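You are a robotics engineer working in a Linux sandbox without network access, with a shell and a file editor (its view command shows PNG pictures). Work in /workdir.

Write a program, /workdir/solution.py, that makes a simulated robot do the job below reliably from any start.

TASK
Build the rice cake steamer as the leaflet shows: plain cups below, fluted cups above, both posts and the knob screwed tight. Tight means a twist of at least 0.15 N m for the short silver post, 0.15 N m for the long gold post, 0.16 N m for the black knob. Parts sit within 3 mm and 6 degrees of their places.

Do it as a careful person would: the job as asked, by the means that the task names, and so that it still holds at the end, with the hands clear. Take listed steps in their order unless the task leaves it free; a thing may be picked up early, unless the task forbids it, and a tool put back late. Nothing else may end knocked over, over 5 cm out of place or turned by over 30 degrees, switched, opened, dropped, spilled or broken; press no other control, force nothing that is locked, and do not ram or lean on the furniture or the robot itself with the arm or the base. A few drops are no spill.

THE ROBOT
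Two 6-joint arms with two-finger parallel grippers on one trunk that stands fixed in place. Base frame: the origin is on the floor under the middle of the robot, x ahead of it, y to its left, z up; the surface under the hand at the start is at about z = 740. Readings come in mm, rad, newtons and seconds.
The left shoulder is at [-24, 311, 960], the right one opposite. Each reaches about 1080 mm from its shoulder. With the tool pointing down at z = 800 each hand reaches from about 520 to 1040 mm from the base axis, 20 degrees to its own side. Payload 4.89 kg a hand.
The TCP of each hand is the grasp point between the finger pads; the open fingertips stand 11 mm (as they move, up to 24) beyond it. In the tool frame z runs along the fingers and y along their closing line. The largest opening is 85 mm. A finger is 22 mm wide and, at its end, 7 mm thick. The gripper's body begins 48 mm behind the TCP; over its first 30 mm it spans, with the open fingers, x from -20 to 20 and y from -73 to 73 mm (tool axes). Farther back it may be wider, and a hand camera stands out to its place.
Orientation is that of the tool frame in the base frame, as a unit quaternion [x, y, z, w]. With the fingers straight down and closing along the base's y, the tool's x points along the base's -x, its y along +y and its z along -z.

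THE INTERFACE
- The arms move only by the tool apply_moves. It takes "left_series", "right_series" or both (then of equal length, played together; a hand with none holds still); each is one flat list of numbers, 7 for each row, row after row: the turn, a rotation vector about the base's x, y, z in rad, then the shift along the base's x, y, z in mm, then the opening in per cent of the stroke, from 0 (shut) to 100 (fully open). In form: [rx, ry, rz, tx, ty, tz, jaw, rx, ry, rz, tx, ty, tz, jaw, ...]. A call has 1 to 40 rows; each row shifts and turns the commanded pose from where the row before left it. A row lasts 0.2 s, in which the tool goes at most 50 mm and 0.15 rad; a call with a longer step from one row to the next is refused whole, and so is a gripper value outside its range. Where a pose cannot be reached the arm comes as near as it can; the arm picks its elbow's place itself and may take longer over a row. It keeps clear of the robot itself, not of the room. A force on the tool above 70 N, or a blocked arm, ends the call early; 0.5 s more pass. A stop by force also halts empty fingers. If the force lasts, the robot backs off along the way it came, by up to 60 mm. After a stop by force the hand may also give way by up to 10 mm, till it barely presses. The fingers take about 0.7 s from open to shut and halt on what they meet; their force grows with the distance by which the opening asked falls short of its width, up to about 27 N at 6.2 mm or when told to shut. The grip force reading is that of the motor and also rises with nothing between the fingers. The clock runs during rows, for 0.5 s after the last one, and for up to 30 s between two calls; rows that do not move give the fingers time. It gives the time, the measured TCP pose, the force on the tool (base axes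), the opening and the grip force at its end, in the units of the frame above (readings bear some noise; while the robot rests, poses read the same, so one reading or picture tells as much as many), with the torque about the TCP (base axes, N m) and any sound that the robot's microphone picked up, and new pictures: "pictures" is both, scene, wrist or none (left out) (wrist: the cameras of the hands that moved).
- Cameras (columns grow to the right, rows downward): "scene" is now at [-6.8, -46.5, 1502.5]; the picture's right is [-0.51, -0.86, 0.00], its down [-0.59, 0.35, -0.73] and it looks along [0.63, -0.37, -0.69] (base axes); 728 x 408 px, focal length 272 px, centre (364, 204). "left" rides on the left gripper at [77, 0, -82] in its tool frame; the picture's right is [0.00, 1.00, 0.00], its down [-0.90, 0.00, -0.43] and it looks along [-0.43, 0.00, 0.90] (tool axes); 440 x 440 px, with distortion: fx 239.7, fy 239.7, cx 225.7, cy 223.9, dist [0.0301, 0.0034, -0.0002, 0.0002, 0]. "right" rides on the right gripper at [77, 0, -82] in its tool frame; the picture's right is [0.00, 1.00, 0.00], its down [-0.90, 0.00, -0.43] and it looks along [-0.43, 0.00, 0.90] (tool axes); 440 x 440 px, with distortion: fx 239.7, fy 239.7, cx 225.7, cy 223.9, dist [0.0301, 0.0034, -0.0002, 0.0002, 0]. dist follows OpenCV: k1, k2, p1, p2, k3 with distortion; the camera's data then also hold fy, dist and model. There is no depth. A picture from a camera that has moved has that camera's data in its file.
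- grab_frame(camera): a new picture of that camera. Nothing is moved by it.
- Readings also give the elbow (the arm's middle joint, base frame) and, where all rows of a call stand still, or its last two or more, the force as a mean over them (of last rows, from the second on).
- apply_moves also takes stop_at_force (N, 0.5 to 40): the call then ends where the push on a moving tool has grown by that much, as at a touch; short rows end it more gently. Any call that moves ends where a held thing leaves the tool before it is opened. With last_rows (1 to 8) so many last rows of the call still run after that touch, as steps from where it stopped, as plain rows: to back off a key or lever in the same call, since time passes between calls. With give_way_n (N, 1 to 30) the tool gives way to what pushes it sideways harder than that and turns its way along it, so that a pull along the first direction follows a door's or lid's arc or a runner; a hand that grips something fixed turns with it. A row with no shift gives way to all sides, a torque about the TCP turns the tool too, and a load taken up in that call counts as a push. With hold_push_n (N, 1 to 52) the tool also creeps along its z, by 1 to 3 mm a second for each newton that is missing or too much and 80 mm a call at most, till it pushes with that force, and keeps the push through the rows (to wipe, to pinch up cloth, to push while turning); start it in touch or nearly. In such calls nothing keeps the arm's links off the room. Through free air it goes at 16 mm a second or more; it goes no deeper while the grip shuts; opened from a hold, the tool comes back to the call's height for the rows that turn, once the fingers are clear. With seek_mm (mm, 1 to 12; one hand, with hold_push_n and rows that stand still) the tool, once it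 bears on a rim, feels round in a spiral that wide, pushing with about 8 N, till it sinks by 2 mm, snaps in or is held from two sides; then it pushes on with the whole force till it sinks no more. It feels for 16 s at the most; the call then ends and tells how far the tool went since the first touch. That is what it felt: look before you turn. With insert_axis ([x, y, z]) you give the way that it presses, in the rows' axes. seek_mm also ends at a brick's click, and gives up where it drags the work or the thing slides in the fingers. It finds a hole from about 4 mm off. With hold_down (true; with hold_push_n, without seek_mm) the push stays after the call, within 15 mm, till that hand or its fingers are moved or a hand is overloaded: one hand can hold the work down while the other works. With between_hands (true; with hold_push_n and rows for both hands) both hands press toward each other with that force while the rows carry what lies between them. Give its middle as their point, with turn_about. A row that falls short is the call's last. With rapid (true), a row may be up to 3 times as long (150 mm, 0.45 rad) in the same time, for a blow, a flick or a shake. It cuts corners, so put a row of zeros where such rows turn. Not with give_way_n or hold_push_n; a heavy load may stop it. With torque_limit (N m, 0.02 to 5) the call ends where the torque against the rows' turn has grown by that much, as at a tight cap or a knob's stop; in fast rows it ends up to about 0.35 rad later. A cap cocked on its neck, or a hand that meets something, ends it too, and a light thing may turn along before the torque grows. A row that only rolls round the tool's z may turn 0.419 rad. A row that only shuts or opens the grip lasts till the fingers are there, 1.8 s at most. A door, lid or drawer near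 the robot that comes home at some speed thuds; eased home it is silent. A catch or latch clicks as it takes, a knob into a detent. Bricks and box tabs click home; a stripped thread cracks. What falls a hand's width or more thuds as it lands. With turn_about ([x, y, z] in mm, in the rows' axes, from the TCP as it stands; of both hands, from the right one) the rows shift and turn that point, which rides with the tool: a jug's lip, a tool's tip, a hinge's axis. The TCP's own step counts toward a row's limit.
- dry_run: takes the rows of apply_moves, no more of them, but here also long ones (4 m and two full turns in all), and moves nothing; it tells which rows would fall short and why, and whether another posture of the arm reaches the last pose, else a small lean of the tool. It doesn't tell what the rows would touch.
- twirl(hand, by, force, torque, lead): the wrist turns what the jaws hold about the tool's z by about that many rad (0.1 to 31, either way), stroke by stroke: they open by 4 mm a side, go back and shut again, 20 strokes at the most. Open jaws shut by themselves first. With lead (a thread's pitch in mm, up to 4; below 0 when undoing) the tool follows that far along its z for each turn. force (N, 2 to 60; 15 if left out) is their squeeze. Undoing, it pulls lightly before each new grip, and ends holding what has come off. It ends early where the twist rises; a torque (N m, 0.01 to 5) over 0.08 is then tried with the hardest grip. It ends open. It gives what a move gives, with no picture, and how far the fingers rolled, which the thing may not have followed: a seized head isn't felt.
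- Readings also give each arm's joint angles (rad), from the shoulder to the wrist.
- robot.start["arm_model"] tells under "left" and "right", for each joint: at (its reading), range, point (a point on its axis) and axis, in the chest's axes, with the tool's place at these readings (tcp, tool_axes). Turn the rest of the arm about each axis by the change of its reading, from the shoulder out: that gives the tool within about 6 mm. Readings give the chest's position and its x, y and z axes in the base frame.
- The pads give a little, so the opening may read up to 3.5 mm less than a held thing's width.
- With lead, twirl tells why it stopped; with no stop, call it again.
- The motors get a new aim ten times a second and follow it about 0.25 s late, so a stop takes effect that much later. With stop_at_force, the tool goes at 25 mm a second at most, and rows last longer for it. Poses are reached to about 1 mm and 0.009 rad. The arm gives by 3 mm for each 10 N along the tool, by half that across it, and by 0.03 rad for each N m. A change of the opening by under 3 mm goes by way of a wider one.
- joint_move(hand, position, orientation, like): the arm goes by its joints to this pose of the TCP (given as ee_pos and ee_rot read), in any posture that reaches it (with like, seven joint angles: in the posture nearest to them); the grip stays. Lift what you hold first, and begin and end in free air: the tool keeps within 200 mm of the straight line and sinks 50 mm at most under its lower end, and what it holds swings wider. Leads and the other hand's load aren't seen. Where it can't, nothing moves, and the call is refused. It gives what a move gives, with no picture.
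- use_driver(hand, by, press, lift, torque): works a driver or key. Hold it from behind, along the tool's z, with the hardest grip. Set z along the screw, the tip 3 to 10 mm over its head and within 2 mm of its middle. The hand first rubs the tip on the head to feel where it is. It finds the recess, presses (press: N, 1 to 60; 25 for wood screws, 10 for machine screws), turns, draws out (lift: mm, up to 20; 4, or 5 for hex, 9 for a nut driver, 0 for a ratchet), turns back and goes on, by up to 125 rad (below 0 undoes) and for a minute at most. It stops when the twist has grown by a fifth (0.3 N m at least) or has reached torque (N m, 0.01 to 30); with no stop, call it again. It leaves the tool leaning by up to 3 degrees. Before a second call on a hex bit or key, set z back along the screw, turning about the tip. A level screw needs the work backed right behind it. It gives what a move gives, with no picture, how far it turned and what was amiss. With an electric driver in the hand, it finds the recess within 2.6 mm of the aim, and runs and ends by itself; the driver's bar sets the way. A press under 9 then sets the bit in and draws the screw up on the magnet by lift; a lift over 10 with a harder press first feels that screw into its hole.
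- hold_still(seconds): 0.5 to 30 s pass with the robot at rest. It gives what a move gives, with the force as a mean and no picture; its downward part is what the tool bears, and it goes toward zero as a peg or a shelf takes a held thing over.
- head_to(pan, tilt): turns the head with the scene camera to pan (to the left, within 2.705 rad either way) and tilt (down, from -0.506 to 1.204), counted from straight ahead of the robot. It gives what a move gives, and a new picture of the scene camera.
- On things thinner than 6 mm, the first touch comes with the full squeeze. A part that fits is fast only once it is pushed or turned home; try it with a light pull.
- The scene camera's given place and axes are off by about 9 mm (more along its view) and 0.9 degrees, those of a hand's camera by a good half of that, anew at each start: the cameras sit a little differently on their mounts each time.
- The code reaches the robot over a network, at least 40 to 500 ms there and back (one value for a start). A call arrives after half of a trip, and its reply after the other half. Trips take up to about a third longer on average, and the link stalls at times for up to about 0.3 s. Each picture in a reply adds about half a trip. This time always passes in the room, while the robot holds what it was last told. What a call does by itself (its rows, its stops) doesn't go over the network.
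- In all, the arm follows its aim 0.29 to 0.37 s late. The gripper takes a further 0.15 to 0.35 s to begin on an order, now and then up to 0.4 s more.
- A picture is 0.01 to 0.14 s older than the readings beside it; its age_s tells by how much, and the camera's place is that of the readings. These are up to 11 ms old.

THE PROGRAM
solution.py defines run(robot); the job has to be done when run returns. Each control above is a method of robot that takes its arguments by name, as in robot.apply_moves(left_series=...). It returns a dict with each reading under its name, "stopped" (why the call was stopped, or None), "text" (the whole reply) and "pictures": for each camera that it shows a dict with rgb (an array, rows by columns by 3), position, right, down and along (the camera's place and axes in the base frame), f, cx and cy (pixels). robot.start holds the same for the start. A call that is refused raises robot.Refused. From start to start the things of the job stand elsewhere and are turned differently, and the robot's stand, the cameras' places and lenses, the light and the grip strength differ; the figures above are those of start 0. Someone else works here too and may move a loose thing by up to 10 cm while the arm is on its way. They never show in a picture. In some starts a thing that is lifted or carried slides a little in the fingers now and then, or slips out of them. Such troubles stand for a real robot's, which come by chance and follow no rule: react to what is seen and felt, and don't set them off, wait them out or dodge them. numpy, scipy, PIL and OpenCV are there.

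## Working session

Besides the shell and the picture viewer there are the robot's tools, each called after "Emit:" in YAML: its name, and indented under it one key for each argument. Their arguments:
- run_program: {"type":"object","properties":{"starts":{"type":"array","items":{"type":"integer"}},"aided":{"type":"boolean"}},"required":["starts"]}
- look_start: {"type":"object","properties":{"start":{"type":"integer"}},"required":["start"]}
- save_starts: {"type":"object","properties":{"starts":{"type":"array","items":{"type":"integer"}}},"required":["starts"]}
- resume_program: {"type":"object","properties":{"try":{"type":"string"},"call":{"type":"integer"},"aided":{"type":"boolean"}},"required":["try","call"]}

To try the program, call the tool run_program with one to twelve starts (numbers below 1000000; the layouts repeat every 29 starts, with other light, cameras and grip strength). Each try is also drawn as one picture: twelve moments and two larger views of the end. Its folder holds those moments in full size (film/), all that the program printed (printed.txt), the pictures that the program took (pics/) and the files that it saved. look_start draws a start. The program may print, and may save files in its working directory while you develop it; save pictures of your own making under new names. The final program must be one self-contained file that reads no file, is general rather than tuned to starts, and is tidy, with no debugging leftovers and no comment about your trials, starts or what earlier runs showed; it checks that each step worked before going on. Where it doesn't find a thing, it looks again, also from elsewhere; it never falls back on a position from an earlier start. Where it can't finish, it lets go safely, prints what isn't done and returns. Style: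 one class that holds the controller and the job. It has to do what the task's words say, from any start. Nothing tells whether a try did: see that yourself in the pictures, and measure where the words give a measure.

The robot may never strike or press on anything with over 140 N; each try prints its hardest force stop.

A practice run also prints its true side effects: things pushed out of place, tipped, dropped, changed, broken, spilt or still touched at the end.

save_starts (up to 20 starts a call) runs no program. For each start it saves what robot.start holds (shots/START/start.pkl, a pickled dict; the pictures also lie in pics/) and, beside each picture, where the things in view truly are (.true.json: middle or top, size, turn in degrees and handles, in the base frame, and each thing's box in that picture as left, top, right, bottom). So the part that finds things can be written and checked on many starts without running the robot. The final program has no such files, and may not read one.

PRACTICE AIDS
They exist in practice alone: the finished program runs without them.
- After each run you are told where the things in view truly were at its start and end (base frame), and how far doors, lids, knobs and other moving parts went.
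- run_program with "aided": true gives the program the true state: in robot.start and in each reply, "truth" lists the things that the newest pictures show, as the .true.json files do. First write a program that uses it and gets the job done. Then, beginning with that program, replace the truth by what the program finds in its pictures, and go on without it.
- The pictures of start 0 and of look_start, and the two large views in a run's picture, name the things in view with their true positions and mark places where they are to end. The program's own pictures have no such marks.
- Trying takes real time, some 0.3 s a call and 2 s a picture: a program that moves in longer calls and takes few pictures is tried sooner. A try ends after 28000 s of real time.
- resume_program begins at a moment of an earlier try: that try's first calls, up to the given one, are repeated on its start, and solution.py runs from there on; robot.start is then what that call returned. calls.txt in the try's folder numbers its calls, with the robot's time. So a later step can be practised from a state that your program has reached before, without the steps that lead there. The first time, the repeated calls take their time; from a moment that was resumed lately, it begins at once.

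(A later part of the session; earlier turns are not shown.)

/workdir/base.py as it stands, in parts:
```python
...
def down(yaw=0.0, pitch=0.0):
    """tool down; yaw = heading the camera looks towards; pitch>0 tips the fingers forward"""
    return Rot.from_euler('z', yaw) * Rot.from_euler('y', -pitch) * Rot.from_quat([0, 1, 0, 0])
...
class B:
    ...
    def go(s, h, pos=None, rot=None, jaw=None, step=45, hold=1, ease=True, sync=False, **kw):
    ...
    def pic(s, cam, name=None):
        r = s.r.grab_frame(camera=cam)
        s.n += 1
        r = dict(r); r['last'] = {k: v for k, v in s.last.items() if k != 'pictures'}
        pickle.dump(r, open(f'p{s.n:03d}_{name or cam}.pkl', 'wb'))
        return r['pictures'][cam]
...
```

View /workdir/pics/c.png

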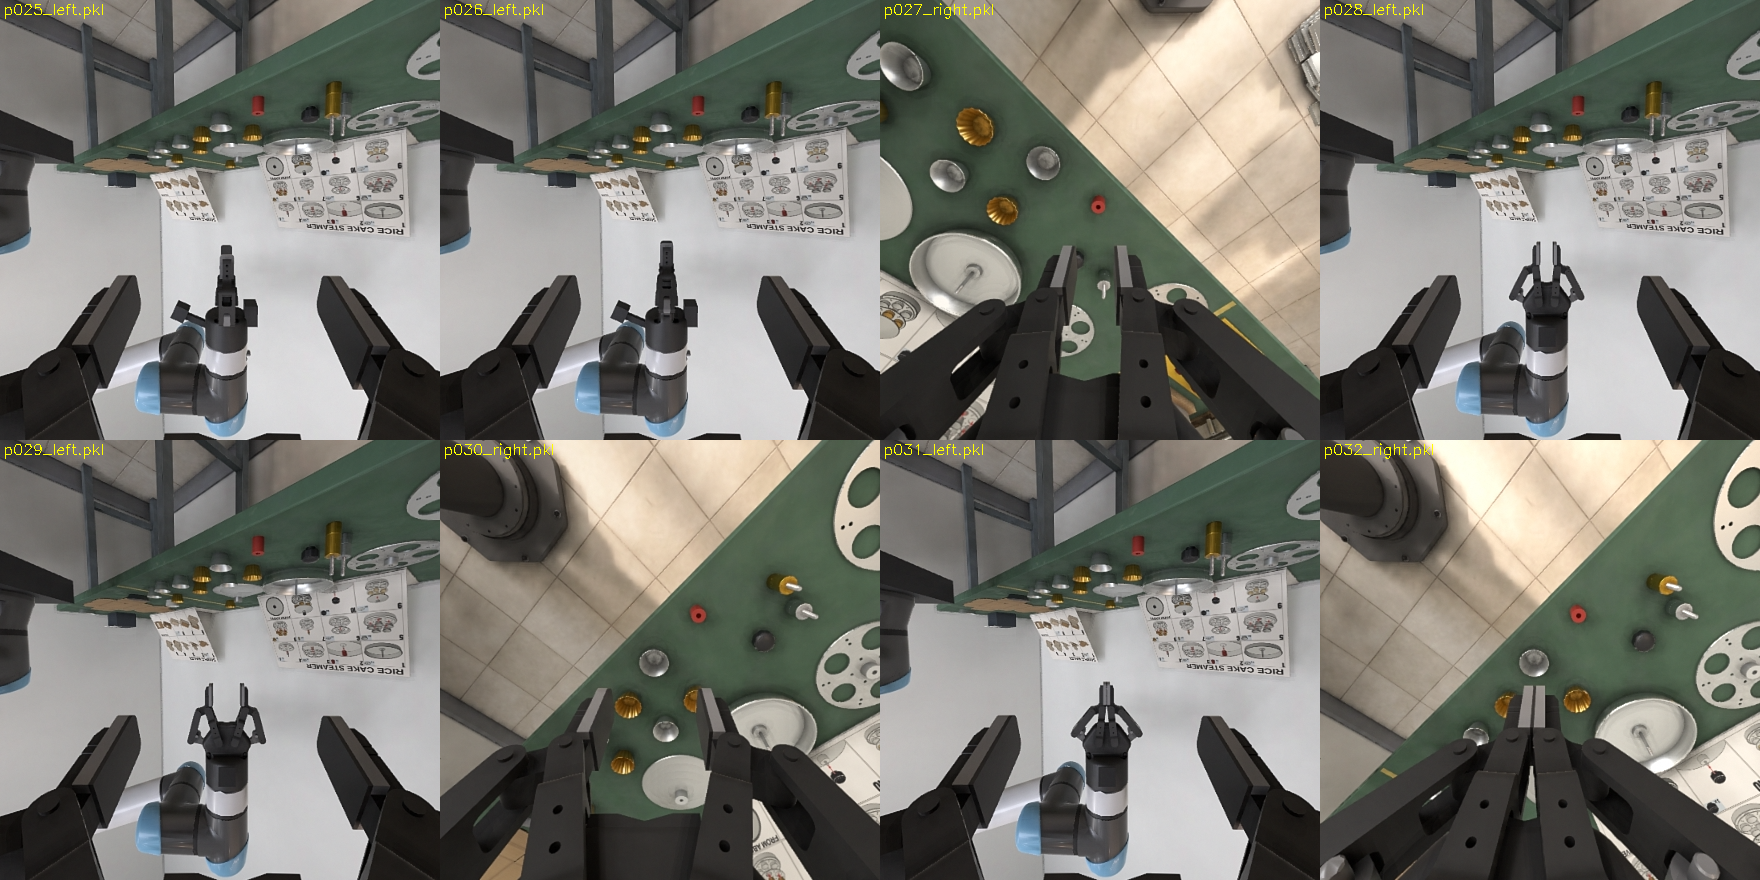

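View /workdir/pics/a.png

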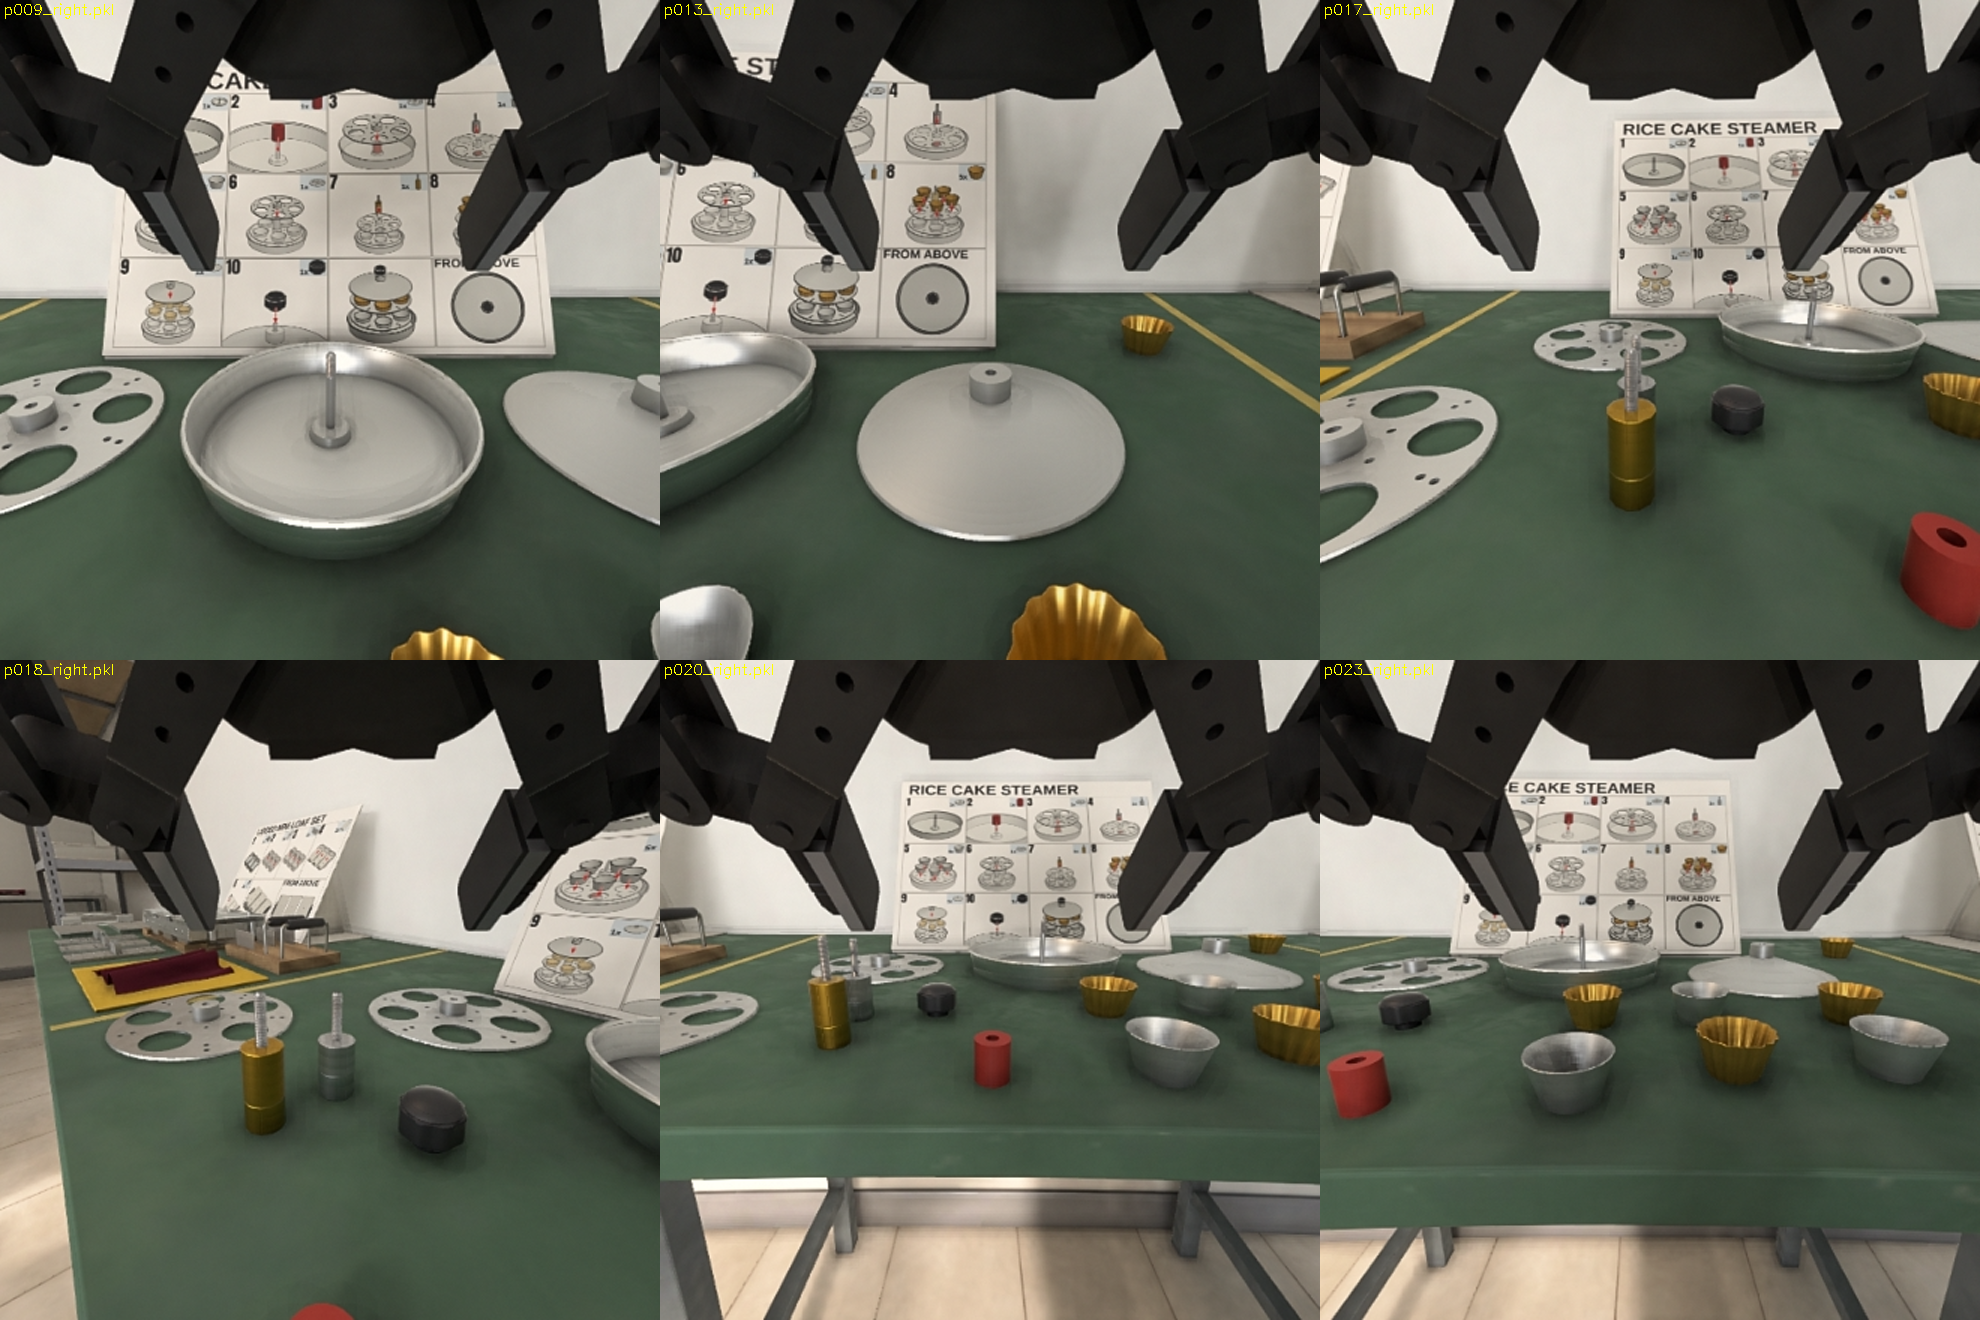

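```bash
cd /workdir; cat > vt.py <<'E'
import numpy as np, cv2, pickle, glob
from scipy.spatial.transform import Rotation as Rot
from scipy.optimize import least_squares
from scipy.ndimage import map_coordinates
class V:
    def __init__(s,p):
        s.rgb=p['rgb']; s.p=np.array(p['position'],float)
        R=np.array([p['right'],p['down'],p['along']],float).T
        u,_,vt=np.linalg.svd(R); s.R=u@vt
        s.K=np.array([p['f'],p.get('fy',p['f']),p['cx'],p['cy']]); s.d=np.array(p.get('dist',np.zeros(5)))
        s.g=cv2.cvtColor(s.rgb,cv2.COLOR_RGB2GRAY).astype(np.float32)
    def pose(s,m):
        return s.p+s.R@m[:3], s.R@Rot.from_rotvec(m[3:6]).as_matrix()
    def proj(s,X,m=np.zeros(6)):
        p,R=s.pose(m); c=(np.asarray(X,float)-p)@R
        x,y=c[...,0]/c[...,2],c[...,1]/c[...,2]; r=x*x+y*y; k1,k2,p1,p2,k3=s.d
        K=s.K.copy()
        if len(m)>6: K+=[m[6],m[6],m[7],m[8]]; k1=k1+m[9]
        f=1+r*(k1+r*(k2+r*k3))
        return np.stack([K[0]*(x*f+2*p1*x*y+p2*(r+2*x*x))+K[2],K[1]*(y*f+p1*(r+2*y*y)+2*p2*x*y)+K[3]],-1)
    def ray(s,px,m=np.zeros(6)):
        p,R=s.pose(m); K=np.array([[s.K[0],0,s.K[2]],[0,s.K[1],s.K[3]],[0,0,1]])
        n=cv2.undistortPoints(np.asarray(px,float).reshape(-1,1,2),K,s.d).reshape(-1,2)
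        return p,np.c_[n,np.ones(len(n))]@R.T
    def hit(s,px,z,m=np.zeros(6)):
        p,d=s.ray(px,m); return p+d*((z-p[2])/d[:,2])[:,None]
    def ortho(s,c,z,half,res,m=np.zeros(6)):
        a=np.arange(-half,half+1e-6,res); X,Y=np.meshgrid(c[0]+a,c[1]-a)
        q=s.proj(np.stack([X,Y,X*0+z],-1),m).astype(np.float32)
        return cv2.remap(s.rgb,q[...,0],q[...,1],cv2.INTER_CUBIC)
def load(f):
    r=pickle.load(open(f,'rb')); v=V(list(r['pictures'].values())[0]); v.r=r; return v
E
python3 - <<'E'
from vt import *
for s in range(0,29,4):
    d=pickle.load(open(f'shots/{s}/start.pkl','rb')); v=V(d['pictures']['right'])
    R=Rot.from_quat(d['right_ee_rot']).as_matrix()
    print((R.T@(v.p-d['right_ee_pos'])).round(2),(R.T@v.R).round(4)[:,2],v.K,v.d,v.rgb.shape)
vs=[load(f) for f in sorted(glob.glob('runs/005_start0/p*right.pkl'))]
M=[];T=[]
for v in vs:
    d=v.r['last'];R=Rot.from_quat(d['right_ee_rot']).as_matrix()
    M.append(R.T@v.R);T.append(R.T@(v.p-d['right_ee_pos']))
print(np.mean(M,0).round(4),np.std(M,0).round(4),np.mean(T,0),np.std(T,0))
ims=[v.ortho([892,-121],742,90,.4) for v in vs[:7]]+[vs[8].ortho([933,-346],742,90,.4)]
cv2.imwrite('pics/a.png',np.vstack([np.hstack(ims[:4]),np.hstack(ims[4:])])[...,::-1])
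E
```

```text
[ 76.9   0.4 -81.6] [-4.297e-01  5.000e-04  9.030e-01] [239.7 239.7 225.7 223.9] [ 0.0301  0.0034 -0.0002  0.0002  0.    ] (440, 440, 3)
[ 76.4   0.5 -81.3] [-4.320e-01 -9.000e-04  9.019e-01] [239.7 239.7 225.7 223.9] [ 0.0301  0.0034 -0.0002  0.0002  0.    ] (440, 440, 3)
[ 76.8   1.  -81.7] [-0.4295  0.0011  0.9031] [239.7 239.7 225.7 223.9] [ 0.0301  0.0034 -0.0002  0.0002  0.    ] (440, 440, 3)
[ 76.1  -1.  -81.6] [-0.4317 -0.0013  0.902 ] [239.7 239.7 225.7 223.9] [ 0.0301  0.0034 -0.0002  0.0002  0.    ] (440, 440, 3)
[ 76.9   0.8 -81.6] [-4.309e-01 -8.000e-04  9.024e-01] [239.7 239.7 225.7 223.9] [ 0.0301  0.0034 -0.0002  0.0002  0.    ] (440, 440, 3)
[ 76.8   0.6 -81.5] [-0.4303  0.0016  0.9027] [239.7 239.7 225.7 223.9] [ 0.0301  0.0034 -0.0002  0.0002  0.    ] (440, 440, 3)
[ 77.   -0.8 -81.5] [-4.307e-01 -5.000e-04  9.025e-01] [239.7 239.7 225.7 223.9] [ 0.0301  0.0034 -0.0002  0.0002  0.    ] (440, 440, 3)
[ 77.6   0.3 -81.3] [-4.309e-01 -4.000e-04  9.024e-01] [239.7 239.7 225.7 223.9] [ 0.0301  0.0034 -0.0002  0.0002  0.    ] (440, 440, 3)
[[ 6.000e-04 -9.030e-01 -4.297e-01]
 [ 1.000e+00  4.000e-04  6.000e-04]
 [-4.000e-04 -4.297e-01  9.030e-01]] [[0.0009 0.0003 0.0006]
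 [0.     0.0009 0.0009]
 [0.0009 0.0006 0.0003]] [ 77.13823981   0.48562225 -81.53983296] [0.39955274 0.36937975 0.17251349]
```

View /workdir/pics/a.png

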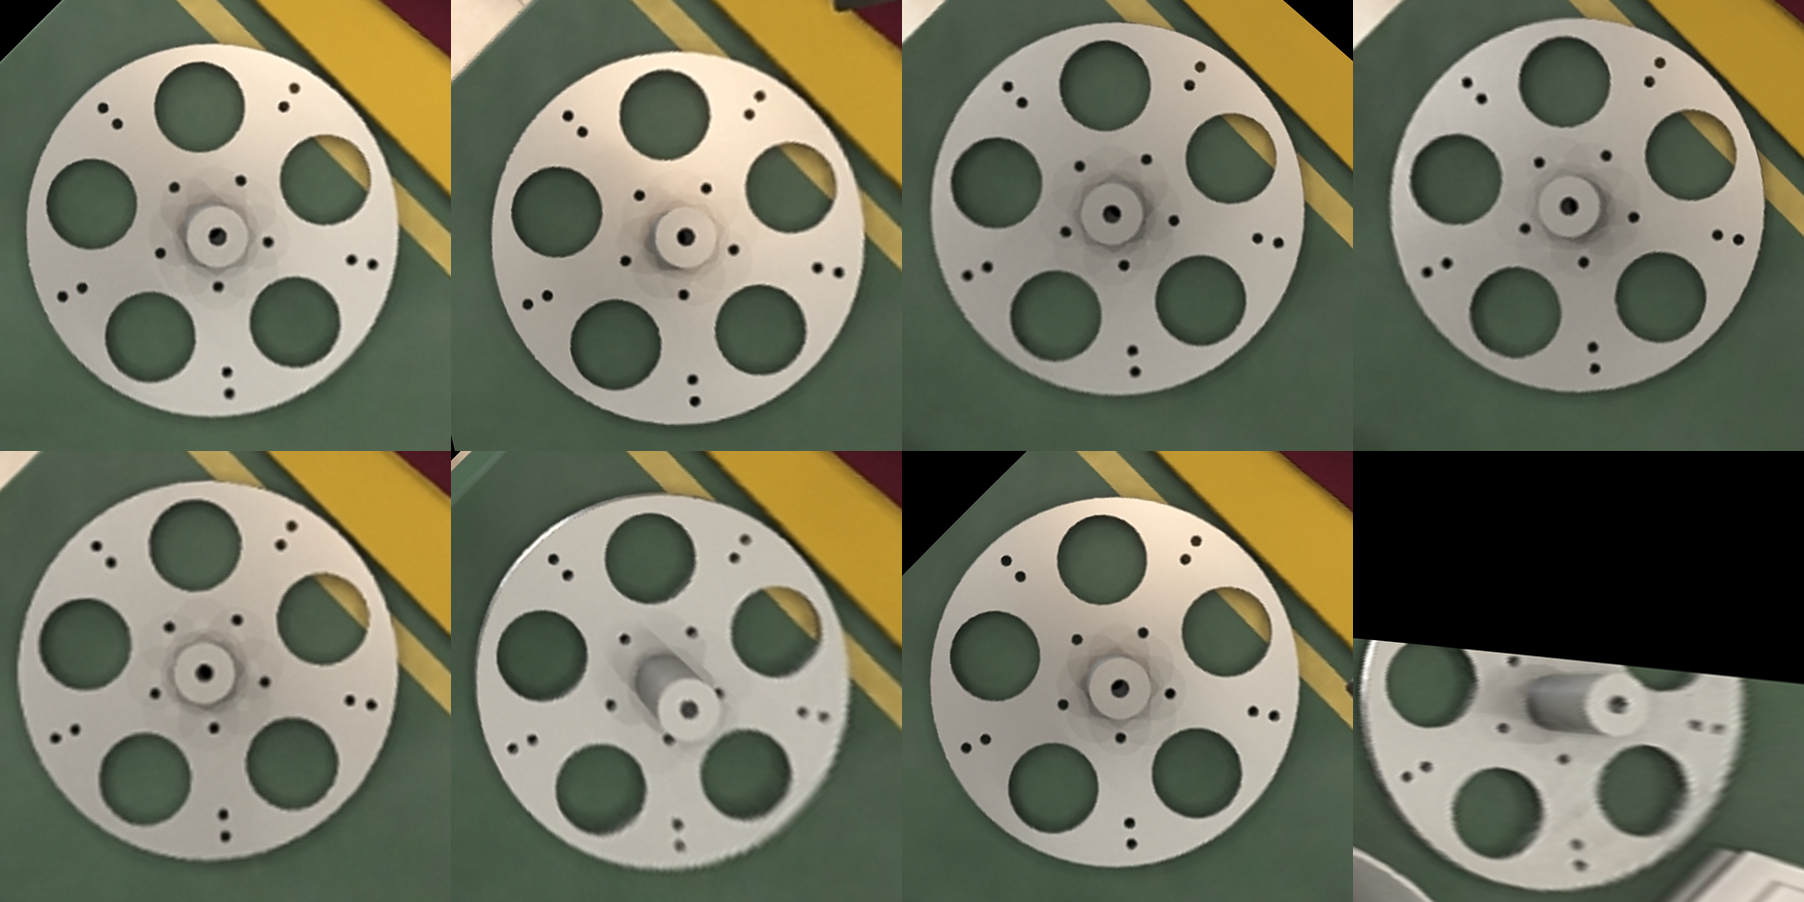

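```bash
cd /workdir; cat > cal.py <<'E'
from vt import *
import copy
vs=[load(f) for f in sorted(glob.glob('runs/005_start0/p*right.pkl'))]
def dots(v,c):
    o=v.ortho(c,742,90,.4); g=cv2.cvtColor(o,cv2.COLOR_RGB2GRAY).astype(np.float32)
    bh=cv2.morphologyEx(g,cv2.MORPH_BLACKHAT,cv2.getStructuringElement(cv2.MORPH_ELLIPSE,(19,19)))
    n,l,st,ce=cv2.connectedComponentsWithStats((bh>60).astype(np.uint8))
    out=[]
    for i in range(1,n):
        if 50<st[i,4]<160 and max(st[i,2:4])<18:
            m=cv2.dilate((l==i).astype(np.uint8),np.ones((3,3)))>0
            y,x=np.nonzero(m); w=bh[m]; out.append([c[0]-90+.4*(x*w).sum()/w.sum(),c[1]+90-.4*(y*w).sum()/w.sum(),742])
    return np.array(out)
def model(q):
    cx,cy,z,a,r1,r2,r3=q
    A=a+np.arange(5)*2*np.pi/5
    return np.array([[cx+r*np.cos(t),cy+r*np.sin(t),z] for r in (r1,r2,r3) for t in A])
q0=np.array([892,-121,742,np.radians(-84),22.5,57,65.5])
obs=[]
for v in vs[:7]:
    D=dots(v,[892,-121]); M=model(q0)
    best=max(((np.linalg.norm(D[:,None]-(M+D[i]-M[j]),axis=2).min(0)<2.5).sum(),i,j) for i in range(len(D)) for j in range(15))
    d=np.linalg.norm(D[:,None]-(M+D[best[1]]-M[best[2]]),axis=2); ok=d.min(0)<2.5
    obs.append((v,np.nonzero(ok)[0],v.proj(D[d.argmin(0)[ok]]))); print(ok.sum(),end=' ')
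np.set_printoptions(precision=4,suppress=True,linewidth=150)
for mode in ('cam','tcp'):
  if mode=='tcp':
    for v,_,_ in obs:
        d=v.r['last'];R=Rot.from_quat(d['right_ee_rot']).as_matrix()
        v.p=d['right_ee_pos']+R@[77,0,-81.5]; v.R=R@np.array([[0,-.903,-.4297],[1,0,0],[0,-.4297,.903]])
  for nm in (6,10):
    f=lambda x:np.concatenate([(v.proj(model(x[:7])[i],x[7:])-p).ravel() for v,i,p in obs])
    r=least_squares(f,np.r_[q0,np.zeros(nm)],loss='soft_l1',f_scale=.3,x_scale='jac')
    print(mode,r.x,np.std(r.fun))
    print([(v.proj(model(r.x[:7])[i],r.x[7:])-p).mean(0).round(2).tolist() for v,i,p in obs])
    print([(v.proj(model(r.x[:7])[i],r.x[7:])-p).std(0).round(2).tolist() for v,i,p in obs])
E
python3 cal.py
```

```text
15 15 15 15 15 15 15 cam [ 892.2193 -119.449   742.3915   -1.4612   23.9402   59.7972   68.7695    5.2911    3.1975   -9.1885    0.0006    0.0076   -0.0034] 0.14676004394373499
[[-0.21, 0.28], [0.02, -0.04], [-0.04, 0.09], [-0.04, -0.05], [0.15, -0.06], [-0.08, -0.0], [0.19, -0.15]]
[[0.09, 0.05], [0.06, 0.05], [0.04, 0.09], [0.06, 0.05], [0.06, 0.07], [0.13, 0.07], [0.06, 0.08]]
cam [ 892.2097 -119.4455  742.4676   -1.4635   23.4344   58.5876   67.4035    5.4288    2.8908   -9.4082   -0.0099    0.0052   -0.0017    4.8765
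   -0.1985    3.0953   -0.0081] 0.13212527598035192
[[-0.21, 0.25], [0.04, -0.1], [-0.05, 0.05], [-0.05, -0.05], [0.1, -0.03], [-0.02, -0.01], [0.16, -0.07]]
[[0.08, 0.06], [0.05, 0.04], [0.05, 0.08], [0.06, 0.06], [0.06, 0.07], [0.15, 0.09], [0.04, 0.05]]
tcp [ 892.0123 -120.4082  743.0497   -1.4645   23.9964   59.9415   68.9301    5.511     3.9821  -10.1658    0.0008    0.0064   -0.0013] 0.1090982639155718
[[-0.03, -0.07], [-0.18, 0.05], [0.08, -0.03], [-0.04, 0.18], [0.07, -0.03], [-0.02, -0.01], [0.1, -0.06]]
[[0.04, 0.07], [0.05, 0.06], [0.04, 0.06], [0.06, 0.06], [0.04, 0.07], [0.14, 0.05], [0.06, 0.08]]
tcp [ 892.0072 -120.4069  743.0939   -1.4655   23.8067   59.5171   68.464     5.5616    3.8337   -9.8819   -0.0039    0.0049   -0.0006    1.4117
   -0.2142    1.2567   -0.0084] 0.10445526313743932
[[-0.03, -0.08], [-0.17, 0.03], [0.08, -0.04], [-0.05, 0.18], [0.05, -0.03], [-0.0, -0.02], [0.1, -0.03]]
[[0.04, 0.06], [0.04, 0.05], [0.05, 0.06], [0.06, 0.06], [0.04, 0.08], [0.14, 0.05], [0.05, 0.05]]
```

```bash
cd /workdir; python3 - <<'E'
from vt import *
np.set_printoptions(precision=2,suppress=True,linewidth=150)
C=np.array([[0,-.9026,-.4305],[1,0,0],[0,-.4305,.9026]])
vs=[load(f) for f in sorted(glob.glob('runs/005_start0/p*right.pkl'))]
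for v in vs[::2]:
    d=v.r['last'];R=Rot.from_quat(d['right_ee_rot']).as_matrix(); R2=v.R@C.T
    e=v.p-(d['right_ee_pos']+R2@[77,0,-81.5])
    print(e,R2.T@e,Rot.from_matrix(R2@R.T).as_rotvec()*1000,v.r['pictures']['right']['age_s'])
for s in range(0,29,3):
    d=pickle.load(open(f'shots/{s}/start.pkl','rb'))
    o=[]
    for h in ('left','right'):
        v=V(d['pictures'][h]);R=Rot.from_quat(d[h+'_ee_rot']).as_matrix(); R2=v.R@C.T
        o+=[v.p-(d[h+'_ee_pos']+R2@[77,0,-81.5]),Rot.from_matrix(R2@R.T).as_rotvec()*1000]
    print(s,*o)
E
```

```text
[ 0.37  0.97 -0.26] [0.42 0.95 0.26] [ 1.37  0.78 -0.36] 0.023
[0.4  0.78 0.11] [ 0.85 -0.21 -0.1 ] [0.11 0.77 1.58] 0.032
[0.24 0.55 0.24] [ 0.57  0.27 -0.14] [0.91 0.33 0.78] 0.055
[0.47 0.67 0.04] [ 0.14  0.81 -0.04] [1.6  0.63 1.2 ] 0.053
[ 0.29  0.62 -0.12] [ 0.25  0.64 -0.07] [0.5  0.93 1.42] 0.037
[0.42 0.62 0.01] [ 0.7   0.14 -0.23] [-0.33  0.89 -0.82] 0.034
[ 0.35  0.68 -0.35] [0.41 0.73 0.1 ] [ 1.48  1.05 -0.12] 0.047
[0.33 0.72 0.05] [ 0.75  0.02 -0.28] [0.9  0.43 0.91] 0.024
[ 0.16  0.48 -0.12] [ 0.25  0.45 -0.09] [ 1.07  0.24 -0.97] 0.048
[0.19 0.57 0.11] [ 0.27  0.54 -0.11] [ 0.06  1.26 -0.79] 0.026
[0.2  1.   0.09] [-0.28  0.97  0.17] [1.13 1.59 1.32] 0.039
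[0.62 0.69 0.03] [ 0.    0.93 -0.06] [1.23 0.16 2.6 ] 0.026
[0.35 0.88 0.04] [-0.35  0.88 -0.05] [2.15 1.42 1.1 ] 0.049
[ 0.31  0.69 -0.2 ] [0.69 0.31 0.19] [0.07 0.46 0.99] 0.023
0 [ 0.11  0.32 -0.08] [0.77 1.07 0.75] [0.03 0.48 0.03] [0.17 0.85 0.87]
3 [0.   0.02 0.1 ] [-0.44 -0.    0.76] [-0.38 -0.87  0.11] [-0.51 -0.18  0.88]
6 [ 0.3  -0.19 -0.19] [0.1  1.21 0.02] [ 0.58 -1.25 -0.01] [0.31 1.43 0.28]
9 [0.13 0.36 0.22] [ 0.78 -0.31  0.02] [0.84 0.68 0.14] [ 0.71 -0.54  0.32]
12 [ 0.39 -0.41  0.09] [-0.8  -1.12  0.72] [ 1.01 -1.1   0.2 ] [-1.7  -1.34  0.51]
15 [ 0.54 -0.24 -0.07] [-2.31 -0.45  0.63] [0.74 0.26 0.13] [-2.1  -0.45  0.37]
18 [-0.05 -0.29 -0.05] [-2.52  0.67  0.21] [ 0.7  -0.97  0.01] [-2.08  1.21  0.77]
21 [ 0.17  0.25 -0.13] [-0.31  1.66 -0.28] [-0.62  1.1  -0.21] [-0.99  1.43 -0.22]
24 [-0.19 -0.25  0.01] [ 0.77 -0.13 -1.52] [ 0.02 -0.91  0.02] [ 0.22 -0.22 -1.63]
27 [ 0.16 -0.08  0.26] [ 0.26  0.45 -0.05] [ 0.86 -0.26 -0.04] [-0.24  0.45 -0.54]
```

```bash
cd /workdir; cat >> vt.py <<'E'
M0=np.array([5.511,3.9821,-10.1658,0.0008,0.0064,-0.0013])
def loadc(f,m=M0):
    v=load(f); d=v.r['last'];R=Rot.from_quat(d['right_ee_rot']).as_matrix()
    v.p=d['right_ee_pos']+R@[77,0,-81.5]; v.R=R@np.array([[0,-.903,-.4297],[1,0,0],[0,-.4297,.903]])
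    v.p,v.R=v.pose(m); return v
def side(v,c,z0,z1,half,res):
    d=np.r_[c[:2]-v.p[:2],0]; d/=np.linalg.norm(d); t=np.array([d[1],-d[0],0])
    a=np.arange(-half,half+1e-6,res); z=np.arange(z1,z0-1e-6,-res)
    X=np.r_[c[:2],0]+a[None,:,None]*t+z[:,None,None]*np.array([0,0,1.])
    q=v.proj(X).astype(np.float32); im=cv2.remap(v.rgb,q[...,0],q[...,1],cv2.INTER_CUBIC)
    im=np.clip(255*(im/255.)**.7,0,255).astype(np.uint8)
    for zz in range(int(z0/5+1)*5,int(z1),5):
        y=int(round((z1-zz)/res)); cv2.line(im,(0,y),(12 if zz%10 else 20,y),(255,255,0),1); im[y,::8]=(255,255,0)
        if zz%10==0: cv2.putText(im,str(zz-740),(22,y+4),0,.4,(255,255,0))
    for aa in range(-int(half/5)*5,int(half)+1,5):
        x=int(round((aa+half)/res)); im[::8,min(x,im.shape[1]-1)]=(0,255,255) if aa else (255,0,255)
    return im
E
python3 - <<'E'
from vt import *
L=lambda n:loadc(glob.glob(f'runs/005_start0/p{n:03d}*')[0])
ims=[side(L(n),np.array(c,float),730,820,28,.14) for n,c in ((9,[783,-476.5]),(13,[640,-622.5]),(18,[758,-211.5]),(18,[791,-246.5]),(18,[754,-295.5]),(20,[653,-254.5]),(23,[589,-328.5]),(23,[545,-409.5]))]
cv2.imwrite('pics/a.png',np.vstack([np.hstack(ims[:4]),np.hstack(ims[4:])[200:]])[...,::-1])
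E
```

```text
(no output)
```

View /workdir/pics/a.png

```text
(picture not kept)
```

```bash
cd /workdir; cat > circ.py <<'E'
from vt import *
np.set_printoptions(precision=2,suppress=True,linewidth=150)
L=lambda n:loadc(glob.glob(f'runs/005_start0/p{n:03d}*')[0])
def ring(q,a): return np.stack([q[0]+q[3]*np.cos(a),q[1]+q[3]*np.sin(a),q[2]+0*a],-1)
def edges(v,q,span,pol,img,far=False):
    a=np.linspace(0,2*np.pi,120,endpoint=False)
    P=v.proj(ring(q,a)); T=v.proj(ring(q,a+.01))-P; N=np.c_[T[:,1],-T[:,0]]; N/=np.linalg.norm(N,axis=1)[:,None]
    N*=np.sign(((v.proj(ring(q+[0,0,0,.1],a))-P)*N).sum(1))[:,None]
    s=np.arange(-span,span+.01,.25); S=P[:,None]+s[None,:,None]*N[:,None]
    f=lambda S:map_coordinates(img,[S[...,1],S[...,0]],order=3,mode='nearest')
    G=(f(S-N[:,None]*.5)-f(S+N[:,None]*.5))*pol
    k=G.argmax(1); ok=(k>0)&(k<len(s)-1)&(G.max(1)>8)&(P.min(1)>3)&(P.max(1)<436)
    if far: ok&=((ring(q,a)-q[:3])[:,:2]@(q[:2]-v.p[:2]))/q[3]+q[3]>0
    return a[ok],(P+s[k,None]*N)[ok],N[ok]
def fit(name,ns,q,pol=1,span=4,far=False,ch=None):
    vs=[L(n) for n in ns]; q=np.array(q,float)
    for sp in (span,2,1.5):
        E=[edges(v,q,sp,pol,v.g if ch is None else v.rgb.astype(np.float32)@np.array(ch,np.float32),far) for v in vs]
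        r=least_squares(lambda q:np.concatenate([((v.proj(ring(q,a))-p)*n).sum(1) for v,(a,p,n) in zip(vs,E)]),q,loss='cauchy',f_scale=.3); q=r.x
    print(name,q,np.median(np.abs(r.fun)).round(2),len(r.fun)); return q
fit('plate',range(1,8),[892,-120.4,743,75],far=True)
for k in range(2):
    a=-1.4645+np.pi/5+k*2*np.pi/5
    q=fit('hole',range(1,8),[892+52*np.cos(a),-120.4+52*np.sin(a),743,18],pol=-1); print(np.hypot(q[0]-892.01,q[1]+120.41))
fit('hub',range(1,8),[892,-120.4,756,12],span=2)
fit('bore',range(1,8),[892,-120.4,756,3.3],pol=-1,span=2)
fit('pan',range(8,12),[783,-476.5,768,87],span=6)
fit('pan far',range(8,12),[783,-476.5,768,87],span=6,far=True)
fit('cover',range(12,16),[640,-622.5,742,82],span=5)
fit('cover far',range(12,16),[640,-622.5,742,82],span=5,far=True)
fit('cover hub',range(12,16),[640,-622.5,778,13],span=2)
fit('cover bore',range(12,16),[640,-622.5,778,3.3],span=2,pol=-1)
fit('gold',(16,17,18),[758.5,-211.5,784,10.7],span=2,ch=[1,0,0])
fit('silver',(16,17,18),[791,-246.5,774.5,11],span=2)
fit('spacer',(19,20,21),[653,-254.5,764,10],span=2,ch=[1,0,0])
fit('spacer bore',(19,20,21),[653,-254.5,764,3.5],span=2,ch=[1,0,0],pol=-1)
fit('cup',(22,23,24),[589,-328.5,765,22.5],span=3)
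fit('gcup',(22,23,24),[545,-409.5,765,22],span=3,ch=[1,0,0])
fit('knob',(16,17,18),[754,-295.5,761,15],span=3,ch=[1,-1,0],far=True)
E
python3 circ.py
```

```text
plate [ 892.03 -120.42  743.06   78.22] 0.01 798
hole [ 926.83 -158.94  743.17   19.07] 0.0 840
51.9328150832017
hole [939.48 -99.16 743.09  19.11] 0.0 840
52.00761088089374
hub [ 891.99 -120.44  755.97   11.97] 0.01 831
bore [ 892.01 -120.41  756.12    3.51] 0.0 840
pan [ 782.81 -477.19  768.76   87.96] 0.2 439
pan far [ 782.82 -477.21  768.65   88.02] 0.23 379
cover [ 640.16 -623.32  743.11   81.12] 0.22 462
cover far [ 640.15 -623.35  742.85   81.27] 0.01 374
cover hub [ 640.04 -623.37  778.21   12.97] 0.01 467
cover bore [ 640.07 -623.38  778.19    3.51] 0.02 480
gold [ 758.29 -211.88  783.97   10.82] 0.24 328
silver [ 791.48 -246.78  773.99   10.86] 0.24 325
spacer [ 652.92 -254.62  764.13   10.04] 0.24 347
spacer bore [ 652.96 -254.68  764.11    3.55] 0.01 360
cup [ 589.08 -328.74  764.93   22.57] 0.25 360
gcup [ 544.68 -409.94  765.04   22.11] 0.3 358
knob [ 743.19 -294.57  770.89    9.76] 0.05 9
```

```bash
cd /workdir; cat >> base.py <<'E'
    def meas(s,h='right'): return np.array(s.last[h+'_ee_pos'],float), Rot.from_quat(s.last[h+'_ee_rot'])
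    def fine(s,h,pos,rot=None,**kw):
        pos=np.array(pos,float); rot=s.rot[h] if rot is None else rot
        s.go(h,pos,rot,**kw)
        for i in range(3):
            p,r=s.meas(h); e=pos-p; er=rot*r.inv()
            if np.abs(e[:2]).max()<.25 and abs(e[2])<.6 and er.magnitude()<.004: break
            s.go(h,s.pos[h]+e,er*s.rot[h],ease=False)
    def grip(s,h,mm):
        s.jaw[h]=mm/.85
        s.last=s.r.apply_moves(**{h+'_series':[0,0,0,0,0,0,s.jaw[h]]})
        print('grip',mm,s.last[h+'_width'],s.last[h+'_gripper_force'],s.last[h+'_wrist_force'],s.last['clock'])
    def tr(s,name,tag=None):
        s.pic('right',tag)
        import glob
        r=pickle.load(open(sorted(glob.glob('p0*.pkl'))[-1],'rb'))
        for t in r.get('truth',[]):
            if any(n in t['name'] for n in name.split()): print('   T',t['name'],t['centre'],t['yaw'],t['tilt'],t['foot_top_z'])
    def extra(s):
        print('   X',[l for l in s.last['text'].split('\n') if not l.startswith(('left','chest','head','right_j','right_el'))])
    def pick(s,xy,z,w,yaw,lift=900):
        h='right'
        s.go(h,[*xy,lift],down(yaw),jaw=w/.85)
        s.fine(h,[*xy,z+35]); s.fine(h,[*xy,z]); s.grip(h,0); 
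        p,r=s.meas(); off=r.inv().apply(np.array([*xy,740])-p); off[1]=0; print('off',off)
        s.go(h,[*xy,lift]); return off
E
cat base.py > solution.py; cat >> solution.py <<'E'
def run(robot):
    b=B(robot); Y=-np.pi/4; h='right'
    b.go('left',[500,250,1050])
    rod=np.array([782.82,-477.2])
    b.go(h,[700,-330,800],down(Y),jaw=0); b.go(h,[700,-330,768]); b.go(h,[700,-330,760],step=.5,ease=False,stop_at_force=3); b.extra()
    b.go(h,[700,-330,900])
    def above(off,z):
        b.go(h,[*rod,900])
        b.fine(h,np.array([*rod,z])-down(Y).apply(off),down(Y))
    off=b.pick([652.95,-254.65],770,40,Y); b.tr('spacer','inhand')
    above(off,804); b.tr('spacer pan','above')
    b.go(h,b.pos[h]-[0,0,10],step=2,ease=False,stop_at_force=4); b.extra()
    b.go(h,b.pos[h]-[0,0,42],step=5,ease=False,stop_at_force=4); b.extra()
    b.go(h,b.pos[h]-[0,0,7],step=1,ease=False,stop_at_force=4); b.extra()
    b.grip(h,35); b.go(h,[*rod,900]); b.tr('spacer pan')
    off=b.pick([892.01,-120.41],768.5,44,Y); b.tr('plate','inhand')
    above(off,804); b.tr('plate pan','above')
    b.go(h,b.pos[h]-[0,0,10],step=2,ease=False,stop_at_force=4); b.extra()
    b.go(h,b.pos[h]-[0,0,18],step=5,ease=False,stop_at_force=4); b.extra()
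    b.go(h,b.pos[h]-[0,0,7],step=1,ease=False,stop_at_force=4); b.extra()
    b.grip(h,40); b.go(h,[*rod,900]); b.tr('plate pan')
    off=b.pick([791.45,-246.8],772,40,Y); b.tr('post','inhand')
    above(off,804); b.tr('post pan','above')
    b.go(h,b.pos[h]-[0,0,12],step=1,ease=False,stop_at_force=3); b.extra(); b.tr('post pan plate','touch')
E
```

```text
(no output)
```

Emit:
run_program:
  starts: [0]
  aided: true

```text
start 0: the program ran to its end; ended at 100 s after 70 calls; force stops 0; side effects: st low post is still touched; picture: runs/006_start0/film.png
truly, at the start (base frame, mm): steamer water pan middle [783.0, -477.0, 770.0], turned -135.0 degrees; red spacer middle [653.0, -255.0, 752.0], turned 28.0 degrees; five-hole plate middle [933.0, -346.0, 748.0], turned -135.0 degrees; plain silver cup middle [589.0, -329.0, 753.0], turned -47.0 degrees; plain silver cup middle [375.0, -615.0, 753.0], turned 169.0 degrees; plain silver cup middle [483.0, -476.0, 753.0], turned -177.0 degrees; plain silver cup middle [608.0, -462.0, 753.0], turned 49.0 degrees; plain silver cup middle [421.0, -534.0, 753.0], turned 162.0 degrees; five-hole plate middle [892.0, -121.0, 748.0], turned 150.0 degrees; fluted gold cup middle [660.0, -398.0, 753.0], turned 41.0 degrees; fluted gold cup middle [545.0, -410.0, 753.0], turned 20.0 degrees; fluted gold cup middle [526.0, -544.0, 753.0], turned -140.0 degrees; fluted gold cup middle [432.0, -697.0, 753.0], turned 86.0 degrees; fluted gold cup middle [619.0, -809.0, 753.0], turned -21.0 degrees; cone drip cover middle [640.0, -623.0, 759.0], turned 128.0 degrees; short silver post middle [791.0, -247.0, 771.0], turned -24.0 degrees
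truly, at the end (base frame, mm): steamer water pan middle [782.0, -478.0, 770.0], turned -135.0 degrees; red spacer middle [783.0, -478.0, 760.0], turned 21.0 degrees; five-hole plate middle [933.0, -346.0, 748.0], turned -135.0 degrees; plain silver cup middle [589.0, -329.0, 753.0], turned -47.0 degrees; plain silver cup middle [483.0, -476.0, 753.0], turned -177.0 degrees; plain silver cup middle [608.0, -462.0, 753.0], turned 49.0 degrees; five-hole plate middle [783.0, -478.0, 794.0], turned 157.0 degrees; fluted gold cup middle [660.0, -398.0, 753.0], turned 41.0 degrees; fluted gold cup middle [545.0, -410.0, 753.0], turned 20.0 degrees; fluted gold cup middle [432.0, -697.0, 753.0], turned 86.0 degrees; cone drip cover middle [640.0, -623.0, 759.0], turned 128.0 degrees; short silver post middle [782.0, -477.0, 834.0], turned -24.0 degrees; long gold post middle [758.0, -212.0, 776.0], turned -55.0 degrees; black knob middle [754.0, -296.0, 752.0], turned -74.0 degrees; leaflet middle [928.0, -623.0, 873.0], turned -135.0 degrees; carrying handle middle [1110.0, -177.0, 778.0], turned -135.0 degrees
.7 -0.4 -0.2] [ 1.  2. -4.] F [0.1, 0.2, -0.1] T [0.01, 0.0, 0.03] w 39.6 0.0
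go [0.2 1.2 0.8] 2 None err [ 0.3 -0.5 -0.1] [-1. -2. -6.] F [-1.0, 0.0, 0.0] T [-0.01, -0.01, -0.01] w 39.6 0.1
go [ 0.4  0.1 -0.1] 2 None err [ 0.1 -0.7 -0.1] [3. 3. 0.] F [0.2, 0.2, -0.3] T [-0.03, -0.01, 0.0] w 39.6 0.0
grip 0 21.5 26.7 [-0.6, -0.4, -0.6] 88.7
off [-0.05114504  0.         32.00038168]
go [  0.3  -0.5 127.9] 6 None err [-1.2 -0.4  0.3] [1. 4. 0.] F [0.0, -0.2, 0.6] T [0.01, 0.01, 0.02] w 21.5 27.1
   T short silver post [790.0, -247.0, 900.0] -24.0 0 [868.0, 931.0]
   T long gold post [758.0, -212.0, 776.0] -55.0 0 [740.0, 812.0]
go [  -8.6 -230.4    0. ] 10 None err [ 0.8 -1.4 -1.6] [1. 2. 0.] F [0.3, -0.7, -1.0] T [0.02, -0.01, 0.01] w 21.5 27.1
go [ -0.   0. -64.] 4 None err [ 0.6 -0.9 -1.9] [ 1.  2. -0.] F [0.1, -0.3, -0.8] T [0.01, -0.03, -0.02] w 21.5 26.7
go [-0.6  0.9  1.9] 2 None err [ 0.8 -0.5 -1.5] [ 2.  4. -3.] F [0.2, 0.8, -0.1] T [-0.01, -0.01, 0.01] w 21.5 26.6
go [-0.2 -0.5 -0.4] 2 None err [ 0.9 -0.  -1.1] [ 2.  6. -5.] F [0.0, 0.2, 0.1] T [0.02, 0.01, 0.01] w 21.5 27.0
go [-0.1 -0.5 -0.4] 2 None err [ 0.9 -0.2  0.1] [ 2. -1.  1.] F [-0.4, 0.1, 0.2] T [-0.01, 0.01, 0.02] w 21.5 27.5
   T steamer water pan [782.0, -478.0, 770.0] -135.0 0 [740.0, 801.0]
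   T short silver post [783.0, -477.0, 837.0] -24.0 0 [805.0, 868.0]
   T long gold post [758.0, -212.0, 776.0] -55.0 0 [740.0, 812.0]
go [  0.   0. -12.] 13 stopped in row 6 (right hand): the force on the tool changed by as much as was asked; the commanded pose now lies on the row's line, as far along as the tool got err [0.1 0.5 8.8] [-0. -0.  1.] F [-0.4, -0.4, 1.3] T [0.01, 0.0, -0.02] w 21.5 26.9
   X ['clock: 100.0', 'right_ee_pos: [781.9, -476.7, 833.9]', 'right_ee_rot: [0.38, 0.925, 0.0, 0.003]', 'right_wrist_force: [-0.4, -0.4, 1.3]', 'right_wrist_torque: [0.01, 0.0, -0.02]', 'right_width: 21.5', 'right_gripper_force: 26.9', "right joints allow a turn about the tool's z of: [2.443, -3.491]", "stopped in row 6 (right hand): the force on the tool changed by as much as was asked; the commanded pose now lies on the row's line, as far along as the tool got"]
   T steamer water pan [782.0, -478.0, 770.0] -135.0 0 [740.0, 801.0]
   T five-hole plate [933.0, -346.0, 748.0] -135.0 0 [740.0, 756.0]
   T five-hole plate [783.0, -478.0, 794.0] 157.0 0 [785.0, 803.0]
   T short silver post [782.0, -477.0, 834.0] -24.0 0 [802.0, 865.0]
   T long gold post [758.0, -212.0, 776.0] -55.0 0 [740.0, 812.0]
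```

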